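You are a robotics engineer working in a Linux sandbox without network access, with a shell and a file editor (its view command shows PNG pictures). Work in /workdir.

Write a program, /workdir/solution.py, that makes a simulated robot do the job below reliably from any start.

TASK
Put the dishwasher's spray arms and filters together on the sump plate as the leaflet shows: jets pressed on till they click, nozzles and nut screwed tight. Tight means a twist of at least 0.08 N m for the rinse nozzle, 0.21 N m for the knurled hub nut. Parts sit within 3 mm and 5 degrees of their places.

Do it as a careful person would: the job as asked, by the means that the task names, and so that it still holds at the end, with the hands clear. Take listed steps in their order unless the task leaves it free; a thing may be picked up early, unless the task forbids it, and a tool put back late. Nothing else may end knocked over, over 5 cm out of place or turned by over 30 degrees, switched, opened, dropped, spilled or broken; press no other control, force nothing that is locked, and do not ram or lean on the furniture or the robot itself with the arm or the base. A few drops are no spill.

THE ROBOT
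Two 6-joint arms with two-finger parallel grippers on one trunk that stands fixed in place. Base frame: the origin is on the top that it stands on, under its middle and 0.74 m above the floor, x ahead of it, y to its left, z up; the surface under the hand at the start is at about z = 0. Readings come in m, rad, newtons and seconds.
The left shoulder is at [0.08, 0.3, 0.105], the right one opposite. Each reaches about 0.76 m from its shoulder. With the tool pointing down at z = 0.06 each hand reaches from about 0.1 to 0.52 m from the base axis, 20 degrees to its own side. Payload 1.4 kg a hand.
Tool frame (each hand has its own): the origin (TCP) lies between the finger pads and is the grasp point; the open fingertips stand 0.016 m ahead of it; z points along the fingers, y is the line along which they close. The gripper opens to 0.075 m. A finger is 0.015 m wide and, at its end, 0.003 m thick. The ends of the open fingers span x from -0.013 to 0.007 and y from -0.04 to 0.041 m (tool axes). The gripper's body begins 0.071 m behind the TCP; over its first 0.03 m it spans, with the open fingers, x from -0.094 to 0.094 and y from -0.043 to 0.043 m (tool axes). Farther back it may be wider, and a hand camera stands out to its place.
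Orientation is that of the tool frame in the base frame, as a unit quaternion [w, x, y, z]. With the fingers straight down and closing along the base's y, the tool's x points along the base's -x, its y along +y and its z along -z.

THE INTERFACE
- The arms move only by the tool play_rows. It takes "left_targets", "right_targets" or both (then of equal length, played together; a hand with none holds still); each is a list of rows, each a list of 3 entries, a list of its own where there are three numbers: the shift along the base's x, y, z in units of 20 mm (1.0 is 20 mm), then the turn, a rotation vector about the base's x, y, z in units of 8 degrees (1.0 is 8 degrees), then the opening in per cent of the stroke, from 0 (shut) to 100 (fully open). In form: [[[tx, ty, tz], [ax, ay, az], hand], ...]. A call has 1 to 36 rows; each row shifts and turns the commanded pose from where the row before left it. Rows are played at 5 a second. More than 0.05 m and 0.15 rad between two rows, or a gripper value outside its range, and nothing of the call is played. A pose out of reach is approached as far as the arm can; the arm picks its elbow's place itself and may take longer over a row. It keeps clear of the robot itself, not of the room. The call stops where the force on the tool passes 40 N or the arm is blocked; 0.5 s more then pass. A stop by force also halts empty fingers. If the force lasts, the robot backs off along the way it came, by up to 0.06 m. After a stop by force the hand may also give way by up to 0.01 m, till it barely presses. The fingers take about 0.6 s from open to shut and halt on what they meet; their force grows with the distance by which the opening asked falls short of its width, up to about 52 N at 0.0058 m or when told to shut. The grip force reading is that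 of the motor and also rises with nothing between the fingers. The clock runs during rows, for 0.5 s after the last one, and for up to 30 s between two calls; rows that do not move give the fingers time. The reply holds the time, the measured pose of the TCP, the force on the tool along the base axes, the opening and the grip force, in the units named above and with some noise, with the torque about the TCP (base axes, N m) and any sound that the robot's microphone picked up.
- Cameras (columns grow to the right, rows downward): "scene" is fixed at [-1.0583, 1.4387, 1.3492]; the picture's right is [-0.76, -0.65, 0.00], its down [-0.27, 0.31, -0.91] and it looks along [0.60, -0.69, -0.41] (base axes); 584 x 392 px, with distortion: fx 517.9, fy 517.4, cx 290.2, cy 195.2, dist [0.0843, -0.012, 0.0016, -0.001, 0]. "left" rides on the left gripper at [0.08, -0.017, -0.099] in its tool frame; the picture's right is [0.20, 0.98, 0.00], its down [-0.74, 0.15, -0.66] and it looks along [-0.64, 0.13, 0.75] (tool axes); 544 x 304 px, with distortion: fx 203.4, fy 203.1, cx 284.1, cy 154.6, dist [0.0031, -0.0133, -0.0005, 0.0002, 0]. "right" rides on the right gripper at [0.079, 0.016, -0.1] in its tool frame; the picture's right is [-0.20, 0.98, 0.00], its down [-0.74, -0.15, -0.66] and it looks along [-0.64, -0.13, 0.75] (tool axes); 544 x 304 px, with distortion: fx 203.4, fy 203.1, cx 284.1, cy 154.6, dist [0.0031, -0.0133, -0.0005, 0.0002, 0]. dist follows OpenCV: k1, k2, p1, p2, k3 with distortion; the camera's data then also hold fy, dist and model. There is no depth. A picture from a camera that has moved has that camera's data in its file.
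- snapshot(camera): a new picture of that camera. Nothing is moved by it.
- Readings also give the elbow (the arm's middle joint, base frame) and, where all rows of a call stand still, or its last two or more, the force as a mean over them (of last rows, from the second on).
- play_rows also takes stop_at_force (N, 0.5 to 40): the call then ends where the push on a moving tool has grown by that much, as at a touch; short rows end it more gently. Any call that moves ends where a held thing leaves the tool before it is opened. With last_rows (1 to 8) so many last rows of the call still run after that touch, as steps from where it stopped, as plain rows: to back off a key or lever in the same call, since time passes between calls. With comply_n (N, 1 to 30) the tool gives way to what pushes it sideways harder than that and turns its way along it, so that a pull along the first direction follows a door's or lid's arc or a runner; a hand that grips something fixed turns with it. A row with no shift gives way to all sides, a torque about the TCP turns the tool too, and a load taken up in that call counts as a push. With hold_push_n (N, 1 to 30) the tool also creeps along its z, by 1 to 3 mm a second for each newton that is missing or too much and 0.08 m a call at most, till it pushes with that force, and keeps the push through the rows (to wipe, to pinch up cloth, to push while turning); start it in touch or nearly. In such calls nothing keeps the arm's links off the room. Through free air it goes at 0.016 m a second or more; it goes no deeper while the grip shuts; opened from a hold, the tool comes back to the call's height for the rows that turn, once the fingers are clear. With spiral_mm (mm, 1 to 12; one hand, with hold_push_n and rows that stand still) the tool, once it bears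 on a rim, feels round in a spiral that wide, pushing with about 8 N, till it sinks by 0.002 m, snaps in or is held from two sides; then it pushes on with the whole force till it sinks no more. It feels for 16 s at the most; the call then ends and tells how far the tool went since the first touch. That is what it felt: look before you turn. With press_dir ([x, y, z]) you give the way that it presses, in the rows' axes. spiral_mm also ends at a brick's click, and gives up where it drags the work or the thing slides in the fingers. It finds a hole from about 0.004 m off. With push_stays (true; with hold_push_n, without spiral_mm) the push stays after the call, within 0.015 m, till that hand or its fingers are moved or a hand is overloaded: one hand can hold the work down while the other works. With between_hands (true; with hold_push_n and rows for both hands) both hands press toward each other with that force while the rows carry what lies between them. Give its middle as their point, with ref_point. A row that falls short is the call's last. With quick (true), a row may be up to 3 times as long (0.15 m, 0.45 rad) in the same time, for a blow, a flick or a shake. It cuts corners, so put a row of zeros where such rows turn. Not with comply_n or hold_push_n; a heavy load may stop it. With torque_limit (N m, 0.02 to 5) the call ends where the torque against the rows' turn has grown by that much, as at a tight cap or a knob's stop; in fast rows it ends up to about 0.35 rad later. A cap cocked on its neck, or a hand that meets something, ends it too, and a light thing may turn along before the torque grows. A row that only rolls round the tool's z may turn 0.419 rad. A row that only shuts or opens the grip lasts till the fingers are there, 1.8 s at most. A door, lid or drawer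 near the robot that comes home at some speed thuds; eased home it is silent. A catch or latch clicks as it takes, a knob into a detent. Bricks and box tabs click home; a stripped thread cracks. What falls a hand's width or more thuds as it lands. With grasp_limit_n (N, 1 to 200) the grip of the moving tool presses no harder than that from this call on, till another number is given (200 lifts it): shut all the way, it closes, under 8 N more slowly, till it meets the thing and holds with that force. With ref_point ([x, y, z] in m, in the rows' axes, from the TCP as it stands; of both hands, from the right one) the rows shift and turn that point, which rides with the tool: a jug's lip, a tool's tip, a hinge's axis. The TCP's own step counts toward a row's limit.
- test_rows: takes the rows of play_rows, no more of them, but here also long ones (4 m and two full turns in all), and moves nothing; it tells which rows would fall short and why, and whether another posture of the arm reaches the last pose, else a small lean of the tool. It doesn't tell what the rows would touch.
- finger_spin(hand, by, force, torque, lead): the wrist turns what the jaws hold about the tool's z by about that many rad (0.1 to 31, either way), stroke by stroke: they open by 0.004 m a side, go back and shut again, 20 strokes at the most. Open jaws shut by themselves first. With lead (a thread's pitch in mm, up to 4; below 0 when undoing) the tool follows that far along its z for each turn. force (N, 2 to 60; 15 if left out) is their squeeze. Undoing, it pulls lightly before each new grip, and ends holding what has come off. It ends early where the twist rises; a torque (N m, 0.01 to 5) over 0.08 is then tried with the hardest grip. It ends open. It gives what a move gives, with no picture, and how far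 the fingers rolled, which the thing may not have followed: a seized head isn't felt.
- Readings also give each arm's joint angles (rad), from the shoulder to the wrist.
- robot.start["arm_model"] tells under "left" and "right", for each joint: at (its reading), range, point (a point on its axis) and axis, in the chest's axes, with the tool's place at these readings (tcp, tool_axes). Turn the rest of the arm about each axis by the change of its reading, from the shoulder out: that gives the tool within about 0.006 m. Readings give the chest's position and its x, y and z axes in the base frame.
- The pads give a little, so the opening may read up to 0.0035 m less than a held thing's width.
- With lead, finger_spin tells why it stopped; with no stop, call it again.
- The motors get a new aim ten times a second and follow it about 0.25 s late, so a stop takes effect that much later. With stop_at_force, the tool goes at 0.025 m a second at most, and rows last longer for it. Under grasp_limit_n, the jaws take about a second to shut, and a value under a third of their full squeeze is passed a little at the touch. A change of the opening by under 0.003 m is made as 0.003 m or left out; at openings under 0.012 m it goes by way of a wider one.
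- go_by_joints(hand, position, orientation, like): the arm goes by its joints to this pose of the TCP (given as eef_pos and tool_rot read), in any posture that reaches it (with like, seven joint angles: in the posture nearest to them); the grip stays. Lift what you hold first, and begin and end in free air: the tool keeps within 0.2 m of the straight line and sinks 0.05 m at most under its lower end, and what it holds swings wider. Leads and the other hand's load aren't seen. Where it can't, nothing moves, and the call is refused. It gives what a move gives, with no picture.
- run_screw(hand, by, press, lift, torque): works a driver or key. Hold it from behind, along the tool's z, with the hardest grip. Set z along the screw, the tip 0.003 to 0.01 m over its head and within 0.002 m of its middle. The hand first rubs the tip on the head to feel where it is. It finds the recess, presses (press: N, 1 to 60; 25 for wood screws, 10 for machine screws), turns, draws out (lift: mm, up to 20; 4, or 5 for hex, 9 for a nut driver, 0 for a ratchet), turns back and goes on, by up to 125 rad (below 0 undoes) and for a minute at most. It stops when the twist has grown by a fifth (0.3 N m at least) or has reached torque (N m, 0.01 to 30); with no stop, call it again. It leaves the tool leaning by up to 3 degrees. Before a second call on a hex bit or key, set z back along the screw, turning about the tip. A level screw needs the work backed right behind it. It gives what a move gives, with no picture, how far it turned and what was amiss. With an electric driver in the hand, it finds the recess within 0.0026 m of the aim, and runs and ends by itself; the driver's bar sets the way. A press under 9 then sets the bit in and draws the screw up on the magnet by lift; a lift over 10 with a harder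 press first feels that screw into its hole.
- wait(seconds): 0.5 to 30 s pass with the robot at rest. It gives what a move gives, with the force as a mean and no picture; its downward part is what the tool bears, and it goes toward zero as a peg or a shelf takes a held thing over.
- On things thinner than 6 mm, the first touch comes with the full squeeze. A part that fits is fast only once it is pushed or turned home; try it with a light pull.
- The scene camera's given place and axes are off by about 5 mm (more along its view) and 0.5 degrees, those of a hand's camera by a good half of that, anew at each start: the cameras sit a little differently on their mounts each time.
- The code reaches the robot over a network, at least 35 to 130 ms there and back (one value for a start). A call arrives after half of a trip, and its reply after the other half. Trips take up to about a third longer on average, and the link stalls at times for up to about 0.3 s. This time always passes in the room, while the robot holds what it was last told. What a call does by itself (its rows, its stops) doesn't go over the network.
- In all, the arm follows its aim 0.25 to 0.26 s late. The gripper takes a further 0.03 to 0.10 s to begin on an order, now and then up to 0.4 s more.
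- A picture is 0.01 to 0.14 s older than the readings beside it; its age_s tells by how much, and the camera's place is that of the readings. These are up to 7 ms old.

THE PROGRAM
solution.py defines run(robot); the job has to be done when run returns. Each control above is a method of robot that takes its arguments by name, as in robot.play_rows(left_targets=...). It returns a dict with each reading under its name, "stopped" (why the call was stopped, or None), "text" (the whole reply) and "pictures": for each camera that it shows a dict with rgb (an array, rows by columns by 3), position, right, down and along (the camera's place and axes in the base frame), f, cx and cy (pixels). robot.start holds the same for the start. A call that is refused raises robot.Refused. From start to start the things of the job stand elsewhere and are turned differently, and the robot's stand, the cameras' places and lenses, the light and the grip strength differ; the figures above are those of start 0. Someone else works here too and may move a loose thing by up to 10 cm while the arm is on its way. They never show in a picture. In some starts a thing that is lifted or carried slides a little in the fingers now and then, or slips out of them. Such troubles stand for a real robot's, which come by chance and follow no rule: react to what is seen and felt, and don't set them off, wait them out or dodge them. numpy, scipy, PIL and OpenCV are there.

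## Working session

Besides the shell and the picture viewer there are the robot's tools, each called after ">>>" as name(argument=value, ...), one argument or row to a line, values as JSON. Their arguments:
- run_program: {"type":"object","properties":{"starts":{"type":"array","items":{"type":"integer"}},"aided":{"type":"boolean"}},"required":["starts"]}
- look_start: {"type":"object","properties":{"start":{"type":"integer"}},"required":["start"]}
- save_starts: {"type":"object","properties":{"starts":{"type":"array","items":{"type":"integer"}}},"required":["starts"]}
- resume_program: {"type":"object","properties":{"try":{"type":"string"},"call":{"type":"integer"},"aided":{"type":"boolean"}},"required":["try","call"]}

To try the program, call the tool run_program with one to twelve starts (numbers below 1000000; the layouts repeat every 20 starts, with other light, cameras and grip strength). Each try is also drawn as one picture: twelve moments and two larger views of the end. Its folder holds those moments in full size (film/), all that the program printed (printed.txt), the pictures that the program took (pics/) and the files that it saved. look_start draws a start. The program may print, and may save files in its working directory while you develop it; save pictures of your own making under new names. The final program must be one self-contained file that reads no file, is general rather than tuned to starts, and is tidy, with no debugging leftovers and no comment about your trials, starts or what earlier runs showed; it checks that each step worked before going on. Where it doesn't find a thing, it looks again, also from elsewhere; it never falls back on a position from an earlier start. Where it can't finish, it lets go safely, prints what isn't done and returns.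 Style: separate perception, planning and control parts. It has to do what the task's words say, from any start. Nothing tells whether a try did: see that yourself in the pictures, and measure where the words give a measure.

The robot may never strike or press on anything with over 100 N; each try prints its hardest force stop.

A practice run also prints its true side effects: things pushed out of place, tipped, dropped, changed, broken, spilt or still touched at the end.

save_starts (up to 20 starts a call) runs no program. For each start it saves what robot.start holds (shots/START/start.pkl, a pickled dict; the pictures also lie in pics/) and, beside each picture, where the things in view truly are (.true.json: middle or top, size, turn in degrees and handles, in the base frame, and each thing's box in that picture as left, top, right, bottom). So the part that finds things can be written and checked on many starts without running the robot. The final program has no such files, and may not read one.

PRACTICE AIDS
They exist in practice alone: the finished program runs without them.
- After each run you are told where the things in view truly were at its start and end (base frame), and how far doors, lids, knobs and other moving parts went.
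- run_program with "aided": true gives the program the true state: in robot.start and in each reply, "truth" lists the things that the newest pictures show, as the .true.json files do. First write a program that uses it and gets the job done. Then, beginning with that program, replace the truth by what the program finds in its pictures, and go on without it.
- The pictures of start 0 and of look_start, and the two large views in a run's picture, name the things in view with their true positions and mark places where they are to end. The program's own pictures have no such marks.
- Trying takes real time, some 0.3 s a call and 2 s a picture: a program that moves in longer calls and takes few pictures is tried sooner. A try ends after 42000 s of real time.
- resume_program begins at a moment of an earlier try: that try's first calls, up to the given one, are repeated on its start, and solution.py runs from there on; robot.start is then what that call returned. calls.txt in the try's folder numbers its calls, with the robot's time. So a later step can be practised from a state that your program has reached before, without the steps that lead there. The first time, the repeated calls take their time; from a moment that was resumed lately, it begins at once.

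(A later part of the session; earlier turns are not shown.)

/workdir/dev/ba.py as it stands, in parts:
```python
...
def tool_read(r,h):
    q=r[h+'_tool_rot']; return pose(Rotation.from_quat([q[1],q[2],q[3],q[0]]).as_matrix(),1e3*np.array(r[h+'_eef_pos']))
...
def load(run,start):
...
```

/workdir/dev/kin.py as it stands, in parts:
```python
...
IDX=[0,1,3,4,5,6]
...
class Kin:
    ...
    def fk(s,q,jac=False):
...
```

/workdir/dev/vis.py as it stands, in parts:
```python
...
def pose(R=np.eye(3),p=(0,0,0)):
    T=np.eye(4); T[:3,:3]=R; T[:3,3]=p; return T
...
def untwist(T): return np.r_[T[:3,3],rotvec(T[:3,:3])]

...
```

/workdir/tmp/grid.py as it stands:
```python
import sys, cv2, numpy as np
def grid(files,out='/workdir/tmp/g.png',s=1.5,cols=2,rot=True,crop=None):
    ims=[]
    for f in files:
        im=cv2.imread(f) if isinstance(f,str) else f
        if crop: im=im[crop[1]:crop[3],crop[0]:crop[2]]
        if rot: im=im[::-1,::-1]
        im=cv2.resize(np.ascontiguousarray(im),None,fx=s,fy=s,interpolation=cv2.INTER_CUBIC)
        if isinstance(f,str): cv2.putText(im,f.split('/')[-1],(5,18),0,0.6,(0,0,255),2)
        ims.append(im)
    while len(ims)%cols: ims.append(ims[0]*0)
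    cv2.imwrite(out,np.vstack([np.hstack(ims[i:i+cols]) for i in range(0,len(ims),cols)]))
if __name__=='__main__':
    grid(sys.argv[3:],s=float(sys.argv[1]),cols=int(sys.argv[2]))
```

```bash
cd /workdir; cat runs/004_start1/solution.py | head -40; head -48 runs/004_start1/printed.txt | cut -c1-190
```

```text
import sys; sys.path.insert(0,'/workdir/dev')
from dlib import *
def run(robot):
    rec=Rec(robot); L=Arm(rec,'left'); R=Arm(rec,'right')
    try:
        for i in range(3): L.line(L.cp); L.show('zero')
        for d in ([0,1,0],[0,-1,0],[-1,0,0],[1,0,0],[0,0,-1],[0,0,1]):
            for i in range(7):
                L.line(L.cp+np.array(d)*0.002,hold=0); L.show(str(d))
        for A,ys in ((L,(0.13,0.04)),(R,(-0.06,-0.15))):
            sg=1 if A is L else -1
            A.jmove([0.40,0.25*sg,0.2],ori(0,25))
            for y in ys:
                for sl in (0.25,0.17):
                    p=[0.497+0.5*sl-0.866*0.045,y,0.866*sl+0.0225]
                    if A.jmove(p,ori(0,48)): A.show('leaf'); A.snap()
            A.jmove([0.40,0.25*sg,0.2],ori(0,25))
    finally: rec.save()
zero cmd [0.3958 0.2964 0.1179] err mm [-0.1 -0.2  0. ] dq mrad [ 0.3  1.1 -2.7  1.2  1.3  0.5] F [0.2, -0.3, 0.5] T [0.0, -0.01, 0.01] gap 0.075 0.0
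zero cmd [0.3958 0.2964 0.1179] err mm [-0.1 -0.2  0. ] dq mrad [ 0.3  1.1 -2.7  1.2  1.3  0.5] F [-0.4, 0.1, -0.7] T [-0.01, -0.01, -0.01] gap 0.075 0.1
zero cmd [0.3958 0.2964 0.1179] err mm [-0.1 -0.2  0. ] dq mrad [ 0.3  1.1 -2.7  1.2  1.3  0.5] F [0.0, 0.2, 0.3] T [-0.01, 0.03, 0.05] gap 0.075 0.0
[0, 1, 0] cmd [0.3958 0.2984 0.1179] err mm [-0.1 -1.5  0. ] dq mrad [ 3.5  1.1 -2.7  1.2  1.2  3.7] F [-0.6, 0.0, 0.1] T [0.02, 0.01, 0.04] gap 0.075 0.0
[0, 1, 0] cmd [0.3958 0.3004 0.1179] err mm [ 0.  -1.5 -0.1] dq mrad [ 3.7  1.1 -2.7  1.2  1.1  4.9] F [-0.1, 0.0, -0.6] T [0.02, 0.03, 0.01] gap 0.075 0.0
[0, 1, 0] cmd [0.3958 0.3024 0.1179] err mm [ 0.  -2.1 -0.1] dq mrad [ 6.   1.1 -2.6  1.1  1.   7.1] F [-0.9, -0.1, -0.3] T [0.02, 0.01, 0.06] gap 0.075 0.1
[0, 1, 0] cmd [0.3958 0.3044 0.1179] err mm [ 0.1 -1.5  0. ] dq mrad [ 4.2  2.  -2.4  1.   0.9  3.4] F [0.2, -0.3, 0.5] T [0.02, 0.0, 0.04] gap 0.075 0.1
[0, 1, 0] cmd [0.3958 0.3064 0.1179] err mm [-0.1 -1.7  0.1] dq mrad [ 5.4  1.8 -2.2  0.9  0.8  5.6] F [0.1, 0.0, 0.2] T [0.02, -0.04, 0.0] gap 0.075 0.1
[0, 1, 0] cmd [0.3958 0.3084 0.1179] err mm [ 0.  -1.8 -0.1] dq mrad [ 5.6  1.6 -1.9  0.8  0.6  5.8] F [0.3, -1.3, -0.8] T [0.02, 0.02, 0.03] gap 0.075 0.1
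[0, 1, 0] cmd [0.3958 0.3104 0.1179] err mm [-0.1 -1.  -0.2] dq mrad [ 3.8  1.4 -1.6  0.7  1.5  4. ] F [-0.3, -0.3, 0.1] T [-0.01, 0.01, 0.01] gap 0.075 0.1
[0, -1, 0] cmd [0.3958 0.3084 0.1179] err mm [ 0.   0.4 -0.2] dq mrad [ 0.6  1.6 -1.9  0.8  1.6 -1.2] F [-0.4, -0.8, -0.3] T [-0.04, 0.02, 0.03] gap 0.075 0.0
[0, -1, 0] cmd [0.3958 0.3064 0.1179] err mm [-0.1  1.3  0. ] dq mrad [-3.6  1.8 -2.2  0.9  0.8 -5.4] F [-0.2, 0.2, 0.1] T [0.02, 0.02, -0.05] gap 0.075 0.1
[0, -1, 0] cmd [0.3958 0.3044 0.1179] err mm [ 0.   1.9 -0.1] dq mrad [-2.8  2.  -2.4  1.   0.9 -4.6] F [1.1, -0.3, 0.3] T [0.0, -0.01, -0.01] gap 0.075 0.0
[0, -1, 0] cmd [0.3958 0.3024 0.1179] err mm [0.  1.8 0.2] dq mrad [-5.   2.1 -2.6  1.1  1.  -6.9] F [0.3, 0.8, 0.6] T [0.01, 0.0, -0.02] gap 0.075 0.0
[0, -1, 0] cmd [0.3958 0.3004 0.1179] err mm [ 0.1  2.2 -0.2] dq mrad [-5.3  2.1 -2.7  1.2  1.1 -7.1] F [0.2, 1.1, -0.9] T [0.0, -0.02, -0.05] gap 0.075 0.0
[0, -1, 0] cmd [0.3958 0.2984 0.1179] err mm [-0.1  1.3  0. ] dq mrad [-3.5  2.1 -2.7  1.2  1.2 -5.3] F [0.2, 1.0, -0.5] T [0.03, -0.01, -0.07] gap 0.075 0.1
[0, -1, 0] cmd [0.3958 0.2964 0.1179] err mm [-0.1  1.6  0. ] dq mrad [-3.7  2.1 -2.7  3.2  1.3 -5.5] F [-0.7, 0.0, -0.9] T [0.01, -0.01, 0.01] gap 0.075 0.0
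[-1, 0, 0] cmd [0.3938 0.2964 0.1179] err mm [ 1.   1.6 -0.9] dq mrad [-3.7  9.7 -8.   3.   1.3 -5.5] F [2.5, 0.3, 0.8] T [0.04, 0.02, 0.0] gap 0.075 0.1
[-1, 0, 0] cmd [0.3918 0.2964 0.1179] err mm [ 0.8  1.5 -2.5] dq mrad [-3.8 14.2 -8.3  4.7  1.3 -5.6] F [3.3, 0.6, 0.3] T [0.04, 0.03, -0.01] gap 0.075 0.0
[-1, 0, 0] cmd [0.3898 0.2964 0.1179] err mm [ 0.4  0.7 -2.5] dq mrad [-1.8 13.7 -6.3  5.3  1.3 -3.6] F [0.2, -0.7, 0.1] T [-0.02, 0.01, -0.03] gap 0.075 0.1
[-1, 0, 0] cmd [0.3878 0.2964 0.1179] err mm [ 0.   0.8 -2.5] dq mrad [-1.8 10.1 -2.3  3.8  1.3 -3.7] F [2.3, -0.2, 1.0] T [0.01, 0.03, -0.05] gap 0.075 0.0
[-1, 0, 0] cmd [0.3858 0.2964 0.1179] err mm [ 0.3  0.9 -2.8] dq mrad [-1.9 13.4 -5.1  3.3  1.3 -3.7] F [2.7, -0.2, 0.3] T [0.0, 0.03, -0.02] gap 0.075 0.0
[-1, 0, 0] cmd [0.3838 0.2964 0.1179] err mm [ 0.5  0.7 -2.2] dq mrad [-1.9 10.8 -4.7  5.6  1.3 -3.7] F [4.8, 0.2, 0.9] T [0.01, 0.03, 0.04] gap 0.075 0.1
[-1, 0, 0] cmd [0.3818 0.2964 0.1179] err mm [ 0.5  0.7 -2.5] dq mrad [-2.  14.  -7.3  4.9  1.3 -3.8] F [2.9, 0.7, 1.4] T [0.02, 0.01, 0.0] gap 0.075 0.2
[1, 0, 0] cmd [0.3838 0.2964 0.1179] err mm [-1.4  0.7 -2.5] dq mrad [-1.9  5.8  4.3  3.6  1.3 -3.7] F [1.0, 0.1, -0.1] T [0.0, 0.02, 0.03] gap 0.075 0.0
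[1, 0, 0] cmd [0.3858 0.2964 0.1179] err mm [-2.8  0.9 -2.1] dq mrad [-1.9 -0.6 10.9  0.3  1.3 -3.7] F [-5.1, 0.2, -3.1] T [-0.01, -0.01, -0.02] gap 0.075 0.1
[1, 0, 0] cmd [0.3878 0.2964 0.1179] err mm [-1.6  0.9  0.6] dq mrad [-1.8 -8.9  8.7 -1.2  1.3 -3.7] F [-2.8, -0.2, -0.6] T [-0.02, 0.0, 0.03] gap 0.075 0.1
[1, 0, 0] cmd [0.3898 0.2964 0.1179] err mm [-1.7  0.6  0.3] dq mrad [ -1.8 -10.3  11.7  -3.7   1.3  -3.6] F [-1.9, 0.7, -1.2] T [-0.04, -0.04, -0.04] gap 0.075 0.2
[1, 0, 0] cmd [0.3918 0.2964 0.1179] err mm [-1.5  0.6  0.8] dq mrad [-1.8 -8.8  7.7 -1.3  1.3 -3.6] F [-3.2, 0.7, -0.6] T [0.01, -0.02, -0.09] gap 0.075 0.0
[1, 0, 0] cmd [0.3938 0.2964 0.1179] err mm [-0.8  0.7  1.7] dq mrad [-1.7 -6.3  1.   1.   1.3 -3.5] F [-3.3, 0.2, -1.9] T [-0.03, -0.05, -0.03] gap 0.075 0.0
[1, 0, 0] cmd [0.3958 0.2964 0.1179] err mm [-0.9  0.6  0.4] dq mrad [-1.7 -5.9  6.3 -2.8  1.3 -3.5] F [-2.0, 1.0, -1.6] T [-0.02, -0.01, -0.03] gap 0.075 0.1
[0, 0, -1] cmd [0.3958 0.2964 0.1159] err mm [-0.8  0.6  2.4] dq mrad [-1.7 -5.5 -2.2  5.3  1.3 -3.5] F [-0.6, 0.8, -1.2] T [0.01, 0.01, -0.01] gap 0.075 0.0
[0, 0, -1] cmd [0.3958 0.2964 0.1139] err mm [0.4 0.8 4. ] dq mrad [ -1.7  -5.1 -10.7   7.4   1.3  -3.5] F [1.7, 0.6, 1.6] T [-0.03, 0.06, 0.01] gap 0.075 0.0
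[0, 0, -1] cmd [0.3958 0.2964 0.1119] err mm [0.7 0.7 4.6] dq mrad [ -1.7  -4.8 -12.    8.5   1.3  -3.5] F [1.1, -0.6, 0.3] T [-0.02, 0.01, 0.0] gap 0.075 0.0
[0, 0, -1] cmd [0.3958 0.2964 0.1099] err mm [0.  1.1 3.9] dq mrad [ -1.7  -4.6 -10.3   9.5   1.3  -3.5] F [0.2, 0.1, 0.7] T [-0.02, 0.02, -0.02] gap 0.075 0.1
[0, 0, -1] cmd [0.3958 0.2964 0.1079] err mm [0.4 0.4 4. ] dq mrad [-1.7 -4.5 -9.4  6.5  1.3 -3.5] F [3.4, 0.2, 1.8] T [0.0, 0.06, -0.02] gap 0.075 0.2
[0, 0, -1] cmd [0.3958 0.2964 0.1059] err mm [-0.5  1.   3.3] dq mrad [-1.7 -4.4 -6.4  7.5  1.3 -3.5] F [0.7, 0.7, 1.7] T [-0.01, 0.02, -0.03] gap 0.075 0.1
[0, 0, -1] cmd [0.3958 0.2964 0.1039] err mm [0.2 0.8 3.6] dq mrad [-1.7 -4.4 -9.4  6.4  1.3 -3.5] F [0.5, -0.1, 1.2] T [0.05, 0.04, 0.01] gap 0.075 0.0
[0, 0, 1] cmd [0.3958 0.2964 0.1059] err mm [-0.1  1.3  1.7] dq mrad [-3.7 -4.4 -1.4  0.5  1.3 -3.5] F [0.8, 1.1, 0.5] T [0.01, 0.0, -0.01] gap 0.075 0.0
[0, 0, 1] cmd [0.3958 0.2964 0.1079] err mm [-1.1  0.9  0.3] dq mrad [-1.7 -4.5  6.6 -2.5  1.3 -3.5] F [-2.4, -0.1, -1.0] T [-0.01, -0.01, -0.01] gap 0.075 0.1
[0, 0, 1] cmd [0.3958 0.2964 0.1099] err mm [-0.8  0.6  0.3] dq mrad [-1.7 -4.6  5.7 -1.5  1.3 -3.5] F [-2.2, -0.4, -1.1] T [-0.02, -0.02, -0.01] gap 0.075 0.1
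[0, 0, 1] cmd [0.3958 0.2964 0.1119] err mm [-0.9  0.6  0.2] dq mrad [-1.7 -4.8  5.  -2.5  1.3 -3.5] F [-2.9, 0.3, -0.7] T [0.01, -0.03, -0.02] gap 0.075 0.1
[0, 0, 1] cmd [0.3958 0.2964 0.1139] err mm [-0.6  0.3  0.7] dq mrad [ 0.3 -4.1  3.3  0.4  1.3 -3.5] F [-4.0, 1.1, -1.0] T [-0.02, -0.01, -0.02] gap 0.075 0.0
[0, 0, 1] cmd [0.3958 0.2964 0.1159] err mm [-1.3  0.3 -0.1] dq mrad [-1.7 -4.5  6.8 -2.7  1.3 -3.5] F [-3.8, -0.6, -2.3] T [0.02, -0.01, -0.01] gap 0.075 0.0
[0, 0, 1] cmd [0.3958 0.2964 0.1179] err mm [-1.1  0.6 -0.3] dq mrad [-1.7 -4.9  8.3 -3.8  1.3 -3.5] F [-2.8, 0.0, -2.0] T [0.02, -0.03, 0.0] gap 0.075 0.1
leaf cmd [0.583 0.13  0.239] err mm [-3.3  2.6  4.8] dq mrad [ -2.5   0.4 -25.   28.5  -3.3  -4.2] F [0.9, 0.0, 1.0] T [0.02, 0.07, -0.03] gap 0.075 0.0
leaf cmd [0.543  0.13   0.1697] err mm [ -4.6   1.7 -16.3] dq mrad [-0.2 16.9 16.1 13.7 -4.2 -3.5] F [-1.2, 0.9, -2.6] T [0.03, 0.0, -0.08] gap 0.075 0.1
unreachable [0.583 0.04  0.239] None
```

```bash
cd /workdir; cat > tmp/e2.py <<'E'
import sys; sys.path.insert(0,'dev')
from ba import *
from kin import Kin,IDX
for run,st in (('006_start3',3),('005_start1',1)):
  views,_=load(run,st)
  for h in ('left','right'):
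    vs=[v for v in views if v.h==h]; k=Kin(vs[0].start,h)
    M=np.array([untwist(inv(vs[0].mread)@inv(tool_read(v.r,h))@v.pic.read) for v in vs]); M[:,3:]*=1e3
    print(run,h,'mount std',M.std(0))
    D=[];E=[]
    for v in vs:
        q=np.array(v.r[h+'_joint angles'])[IDX]; p,R=k.fk(q); D.append(untwist(inv(pose(R,p*1e3))@tool_read(v.r,h))*[1,1,1,1e3,1e3,1e3])
        E.append(untwist(inv(pose(R,p*1e3))@v.pic.read@inv(v.mread))*[1,1,1,1e3,1e3,1e3])
    print(' fk vs eef',np.std(D,0),'fk vs cam',np.std(E,0))
log=pickle.load(open('runs/004_start1/log.pkl','rb'))
for n,k,r in log[1:46]: print(r['left_eef_pos'],r['left_tool_rot'],r['left_joint angles'],r['left_elbow'], r['right_eef_pos'])
E
python3 tmp/e2.py
```

```text
006_start3 left mount std [0.21 0.32 0.22 0.94 0.72 0.66]
 fk vs eef [0.23 0.11 0.25 0.8  1.27 1.25] fk vs cam [0.37 0.21 0.27 0.78 1.06 0.79]
006_start3 right mount std [0.66 0.35 0.56 0.92 0.65 0.87]
 fk vs eef [0.24 0.24 0.21 0.94 1.5  0.99] fk vs cam [0.53 0.68 0.44 0.59 1.08 0.56]
005_start1 left mount std [0.23 0.24 0.22 0.99 0.92 0.94]
 fk vs eef [0.29 0.25 0.28 0.88 1.11 1.07] fk vs cam [0.33 0.35 0.3  0.75 0.96 0.82]
005_start1 right mount std [0.44 0.36 0.25 0.97 0.66 0.85]
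 fk vs eef [0.3  0.24 0.28 1.05 1.23 0.92] fk vs cam [0.34 0.44 0.29 0.83 1.   0.75]
[0.3957, 0.2962, 0.1179] [-0.01, 0.0, 1.0, -0.003] [0.007, 0.442, 0.0, 1.314, 1.405, 1.566, 0.009] [0.193, 0.299, 0.3442] [0.3973, -0.2958, 0.1205]
[0.3957, 0.2962, 0.1179] [-0.01, 0.0, 1.0, -0.003] [0.007, 0.442, 0.0, 1.314, 1.405, 1.566, 0.009] [0.193, 0.299, 0.3442] [0.3973, -0.2958, 0.1205]
[0.3957, 0.2962, 0.1179] [-0.01, 0.0, 1.0, -0.003] [0.007, 0.442, 0.0, 1.314, 1.405, 1.566, 0.009] [0.193, 0.299, 0.3442] [0.3973, -0.2958, 0.1205]
[0.3957, 0.2969, 0.1179] [-0.01, -0.001, 1.0, -0.003] [0.005, 0.442, 0.0, 1.314, 1.405, 1.566, 0.007] [0.193, 0.299, 0.3442] [0.3973, -0.2958, 0.1205]
[0.3958, 0.2989, 0.1178] [-0.01, -0.001, 1.0, -0.003] [0.0, 0.442, 0.0, 1.314, 1.405, 1.566, 0.003] [0.1928, 0.2998, 0.344] [0.3973, -0.2958, 0.1205]
[0.3958, 0.3003, 0.1178] [-0.01, -0.001, 1.0, -0.003] [-0.003, 0.442, 0.0, 1.314, 1.405, 1.566, 0.0] [0.1928, 0.2998, 0.344] [0.3973, -0.2958, 0.1205]
[0.3959, 0.3029, 0.1179] [-0.01, -0.001, 1.0, -0.003] [-0.01, 0.443, 0.0, 1.314, 1.405, 1.566, -0.009] [0.1929, 0.3011, 0.344] [0.3973, -0.2958, 0.1205]
[0.3957, 0.3047, 0.118] [-0.01, -0.001, 1.0, -0.003] [-0.014, 0.443, 0.0, 1.314, 1.405, 1.566, -0.012] [0.193, 0.3019, 0.3441] [0.3973, -0.2958, 0.1205]
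[0.3958, 0.3066, 0.1178] [-0.01, -0.001, 1.0, -0.003] [-0.019, 0.443, 0.0, 1.314, 1.405, 1.566, -0.017] [0.193, 0.3019, 0.3441] [0.3973, -0.2958, 0.1205]
[0.3957, 0.3094, 0.1177] [-0.01, -0.001, 1.0, -0.003] [-0.026, 0.443, 0.0, 1.314, 1.405, 1.567, -0.024] [0.1928, 0.3039, 0.3442] [0.3973, -0.2958, 0.1205]
[0.3958, 0.3088, 0.1177] [-0.01, 0.0, 1.0, -0.003] [-0.024, 0.443, 0.0, 1.314, 1.405, 1.567, -0.024] [0.193, 0.303, 0.344] [0.3973, -0.2958, 0.1205]
[0.3957, 0.3077, 0.1179] [-0.01, 0.0, 1.0, -0.003] [-0.023, 0.443, 0.0, 1.314, 1.405, 1.566, -0.023] [0.193, 0.303, 0.344] [0.3973, -0.2958, 0.1205]
[0.3958, 0.3063, 0.1178] [-0.01, 0.0, 1.0, -0.003] [-0.017, 0.443, 0.0, 1.314, 1.405, 1.566, -0.017] [0.1931, 0.3019, 0.3441] [0.3973, -0.2958, 0.1205]
[0.3958, 0.3042, 0.1181] [-0.01, 0.0, 1.0, -0.003] [-0.014, 0.443, 0.0, 1.314, 1.405, 1.566, -0.014] [0.1931, 0.3019, 0.3441] [0.3973, -0.2959, 0.1205]
[0.3959, 0.3026, 0.1177] [-0.01, 0.0, 1.0, -0.003] [-0.009, 0.443, 0.0, 1.314, 1.405, 1.566, -0.009] [0.1929, 0.3009, 0.3441] [0.3973, -0.2958, 0.1205]
[0.3957, 0.2997, 0.1179] [-0.01, 0.0, 1.0, -0.003] [-0.002, 0.443, 0.0, 1.314, 1.405, 1.566, -0.002] [0.193, 0.2999, 0.3438] [0.3973, -0.2958, 0.1205]
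[0.3957, 0.298, 0.1179] [-0.011, 0.0, 1.0, -0.003] [0.003, 0.443, 0.0, 1.314, 1.407, 1.566, 0.003] [0.193, 0.2999, 0.3438] [0.3973, -0.2959, 0.1205]
[0.3948, 0.298, 0.117] [-0.012, 0.0, 1.0, -0.003] [0.003, 0.442, 0.0, 1.321, 1.403, 1.566, 0.003] [0.193, 0.2999, 0.3438] [0.3973, -0.2959, 0.1205]
[0.3926, 0.2979, 0.1154] [-0.016, 0.0, 1.0, -0.003] [0.003, 0.438, 0.0, 1.333, 1.401, 1.566, 0.003] [0.1919, 0.2998, 0.3441] [0.3973, -0.2959, 0.1205]
[0.3902, 0.2971, 0.1154] [-0.016, 0.0, 1.0, -0.003] [0.005, 0.429, 0.0, 1.347, 1.398, 1.566, 0.005] [0.19, 0.2993, 0.345] [0.3973, -0.2959, 0.1205]
[0.3878, 0.2972, 0.1154] [-0.016, 0.0, 1.0, -0.003] [0.005, 0.417, 0.0, 1.363, 1.393, 1.566, 0.005] [0.1869, 0.2989, 0.3459] [0.3973, -0.2959, 0.1205]
[0.3861, 0.2973, 0.1151] [-0.016, 0.0, 1.0, -0.003] [0.005, 0.412, 0.0, 1.372, 1.389, 1.566, 0.005] [0.1859, 0.2992, 0.3471] [0.3973, -0.2959, 0.1205]
[0.3843, 0.2971, 0.1157] [-0.016, 0.0, 1.0, -0.003] [0.005, 0.401, 0.0, 1.384, 1.388, 1.566, 0.005] [0.1829, 0.299, 0.348] [0.3973, -0.2959, 0.1205]
[0.3823, 0.2971, 0.1154] [-0.016, 0.0, 1.0, -0.003] [0.005, 0.396, 0.0, 1.393, 1.384, 1.566, 0.005] [0.1819, 0.299, 0.3489] [0.3973, -0.2959, 0.1205]
[0.3824, 0.2971, 0.1154] [-0.017, 0.0, 1.0, -0.003] [0.005, 0.396, 0.0, 1.393, 1.386, 1.566, 0.005] [0.1819, 0.299, 0.3489] [0.3973, -0.2959, 0.1205]
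[0.383, 0.2973, 0.1158] [-0.016, 0.0, 1.0, -0.003] [0.005, 0.398, 0.0, 1.388, 1.386, 1.566, 0.005] [0.1821, 0.2989, 0.3481] [0.3973, -0.2959, 0.1205]
[0.3862, 0.2973, 0.1185] [-0.01, 0.0, 1.0, -0.003] [0.005, 0.398, 0.0, 1.374, 1.388, 1.566, 0.005] [0.1821, 0.2989, 0.3481] [0.3973, -0.2959, 0.1205]
[0.3881, 0.297, 0.1182] [-0.009, 0.0, 1.0, -0.003] [0.005, 0.405, 0.0, 1.365, 1.389, 1.566, 0.005] [0.1841, 0.299, 0.3479] [0.3973, -0.2959, 0.1205]
[0.3903, 0.297, 0.1187] [-0.009, 0.0, 1.0, -0.003] [0.005, 0.415, 0.0, 1.349, 1.395, 1.566, 0.005] [0.187, 0.299, 0.347] [0.3973, -0.2959, 0.1205]
[0.393, 0.2971, 0.1196] [-0.008, 0.0, 1.0, -0.003] [0.005, 0.426, 0.0, 1.33, 1.401, 1.566, 0.005] [0.1893, 0.299, 0.3449] [0.3973, -0.2959, 0.1205]
[0.3949, 0.297, 0.1183] [-0.009, 0.0, 1.0, -0.003] [0.005, 0.435, 0.0, 1.323, 1.401, 1.566, 0.005] [0.191, 0.2991, 0.344] [0.3973, -0.2959, 0.1205]
[0.395, 0.297, 0.1183] [-0.009, 0.0, 1.0, -0.003] [0.005, 0.435, 0.0, 1.323, 1.401, 1.566, 0.005] [0.191, 0.2991, 0.344] [0.3973, -0.2959, 0.1205]
[0.3962, 0.2972, 0.1179] [-0.006, 0.0, 1.0, -0.003] [0.005, 0.435, 0.0, 1.323, 1.395, 1.566, 0.005] [0.1911, 0.299, 0.345] [0.3973, -0.2959, 0.1205]
[0.3965, 0.2971, 0.1165] [-0.005, 0.0, 1.0, -0.003] [0.005, 0.435, 0.0, 1.33, 1.388, 1.566, 0.005] [0.191, 0.2989, 0.3441] [0.3973, -0.2959, 0.1205]
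[0.3958, 0.2975, 0.1138] [-0.007, 0.0, 1.0, -0.003] [0.005, 0.435, 0.0, 1.34, 1.381, 1.566, 0.005] [0.1909, 0.299, 0.3451] [0.3973, -0.2959, 0.1205]
[0.3962, 0.2968, 0.1119] [-0.006, 0.0, 1.0, -0.003] [0.005, 0.435, 0.0, 1.349, 1.37, 1.566, 0.005] [0.1909, 0.299, 0.3451] [0.3973, -0.2959, 0.1205]
[0.3953, 0.2974, 0.1092] [-0.008, 0.0, 1.0, -0.003] [0.005, 0.435, 0.0, 1.36, 1.363, 1.566, 0.005] [0.1909, 0.299, 0.3451] [0.3973, -0.2959, 0.1205]
[0.396, 0.2972, 0.1075] [-0.006, 0.0, 1.0, -0.003] [0.005, 0.435, 0.0, 1.365, 1.354, 1.566, 0.005] [0.1909, 0.299, 0.3451] [0.3973, -0.2959, 0.1205]
[0.3957, 0.2977, 0.1076] [-0.007, -0.001, 1.0, -0.003] [0.003, 0.435, 0.0, 1.365, 1.356, 1.566, 0.005] [0.1909, 0.299, 0.3451] [0.3973, -0.2959, 0.1205]
[0.3947, 0.2973, 0.1082] [-0.01, 0.0, 1.0, -0.002] [0.005, 0.435, 0.0, 1.365, 1.361, 1.566, 0.005] [0.1911, 0.299, 0.3439] [0.3973, -0.2959, 0.1205]
[0.395, 0.297, 0.1102] [-0.01, 0.0, 1.0, -0.002] [0.005, 0.435, 0.0, 1.356, 1.37, 1.566, 0.005] [0.1911, 0.299, 0.3439] [0.3973, -0.2959, 0.1205]
[0.3949, 0.297, 0.1121] [-0.01, 0.0, 1.0, -0.002] [0.005, 0.435, 0.0, 1.347, 1.377, 1.566, 0.005] [0.1911, 0.299, 0.3439] [0.3973, -0.2959, 0.1205]
[0.3952, 0.2967, 0.1146] [-0.009, 0.0, 1.0, -0.003] [0.007, 0.436, 0.0, 1.337, 1.388, 1.566, 0.005] [0.1911, 0.299, 0.3439] [0.3973, -0.2959, 0.1205]
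[0.3945, 0.2967, 0.1158] [-0.011, 0.0, 1.0, -0.003] [0.005, 0.436, 0.0, 1.332, 1.393, 1.566, 0.005] [0.1911, 0.299, 0.3439] [0.3973, -0.2959, 0.1205]
[0.3947, 0.297, 0.1176] [-0.01, 0.0, 1.0, -0.003] [0.005, 0.436, 0.0, 1.325, 1.4, 1.566, 0.005] [0.1911, 0.299, 0.3439] [0.3973, -0.2959, 0.1205]
```

```bash
cd /workdir; cat > tmp/e3.py <<'E'
import sys; sys.path.insert(0,'dev')
from ba import *
from kin import Kin,IDX
for run,st in (('006_start3',3),):
  views,_=load(run,st)
  for h in ('right',):
    vs=[v for v in views if v.h==h]; k=Kin(vs[0].start,h)
    for v in vs:
        print(v.i,untwist(inv(vs[0].mread)@inv(tool_read(v.r,h))@v.pic.read)*[1,1,1,1e3,1e3,1e3])
log=pickle.load(open('runs/006_start3/log.pkl','rb'))
print(log[47][2]['text'][:600]); print({k:v for k,v in log[47][2]['pictures']['right'].items() if k!='rgb'}); print(log[47][2].keys()); print(log[46][2]['text'][:900])
E
python3 tmp/e3.py
```

```text
21 [ 0.    0.54  0.45  2.79  0.76 -1.07]
24 [0.1  0.3  0.44 1.13 0.07 0.53]
27 [0.12 0.38 0.49 1.16 0.07 0.48]
30 [ 0.1   0.3   0.44  1.23 -0.03  0.5 ]
33 [ 0.06  0.29  0.45  0.09  0.46 -0.84]
37 [ 1.66 -0.36 -0.8  -0.24  0.99  1.15]
39 [ 1.66 -0.36 -0.8  -0.1   1.22  1.23]
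41 [ 1.56 -0.34 -0.79  0.03  1.48  1.21]
43 [ 1.56 -0.34 -0.79  0.14  1.66  1.16]
47 [-0.14 -0.16  0.    0.29  1.03  0.15]
49 [-0.14 -0.03 -0.37  0.24  1.1  -0.01]
51 [-0.54  0.28 -0.43  1.81  0.37  1.51]
53 [-0.03  0.65  0.1   2.47 -0.96  0.9 ]
55 [-0.16  0.58 -0.51  1.92  0.03  0.85]
58 [-0.64  0.03 -0.12 -0.64  0.7  -0.79]
61 [-0.11 -0.02 -0.02  1.84 -0.01  1.14]
63 [-0.16 -0.11 -0.7   1.77  0.26 -1.32]
65 [ 1.89 -0.48 -0.24 -0.25 -0.2   0.58]
67 [ 0.13 -0.44 -0.53  0.21  1.41  1.28]
69 [ 0.67 -0.3  -1.03  2.14  0.39  1.05]
71 [ 0.64 -0.85 -0.68  0.07  1.04 -0.55]
73 [ 0.54 -0.   -1.13  0.97  1.04  0.24]
75 [ 0.27 -0.31 -1.43  0.43  1.92  2.11]
77 [ 0.62 -0.27 -0.27  1.78  1.45  1.06]
79 [ 0.54 -0.06  0.04  1.74  0.55  1.32]
81 [ 0.5  -0.   -0.92  2.14  0.37 -0.87]
83 [ 0.27 -0.33 -0.96  1.31  0.74  0.02]
85 [ 0.34 -0.03 -0.85  0.81  1.3   0.02]
87 [ 0.63 -0.2  -1.46  0.86  1.28  1.27]
taken
{'position': array([ 0.24, -0.29,  0.24]), 'right': array([0.19, 0.98, 0.02]), 'down': array([ 0.68, -0.15,  0.72]), 'along': array([ 0.71, -0.13, -0.69]), 'f': 203.4, 'cx': 284.1, 'cy': 154.6, 'fy': 203.1, 'dist': array([ 0.  , -0.01, -0.  ,  0.  ,  0.  ]), 'model': 'radial', 'age_s': 0.037}
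dict_keys(['stopped', 'text', 'taken', 'truth', 'pictures'])
t: 48.3
left_eef_pos: [0.2973, 0.2494, 0.1489]
left_tool_rot: [0.083, 0.107, 0.991, -0.007]
left_wrist_force: [-1.7, 0.3, -1.6]
left_mean force: [-2.09, 0.18, -1.58]
left_torque: [-0.01, 0.02, -0.02]
left_finger_gap: 0.0745
left_gripper_force: 0.1
left_joint angles: [0.213, -0.094, 0.0, 1.805, 1.265, 1.574, -0.003]
left_elbow: [0.0548, 0.3009, 0.368]
right_eef_pos: [0.3288, -0.3002, 0.1497]
right_tool_rot: [0.045, -0.004, 0.999, -0.001]
right_wrist_force: [-1.8, -0.7, -1.1]
right_mean force: [-2.59, -0.29, -1.77]
right_torque: [0.03, -0.03, 0.03]
right_finger_gap: 0.0749
right_gripper_force: 0.0
right_joint angles: [0.002, 0.075, 0.0, 1.639, 1.337, 1.573, -0.007]
right_elbow: [0.1, -0.3, 0.3681]
right joints allow a turn about the tool's z of: [2.094, -2.094]
chest position: [0.0, -0.0001, 0.1052]
chest axes: [[1.0, 0.0, 0.0], [0.0, 1.0, 0.0], [0.0, 0.0, 1.0]]
```

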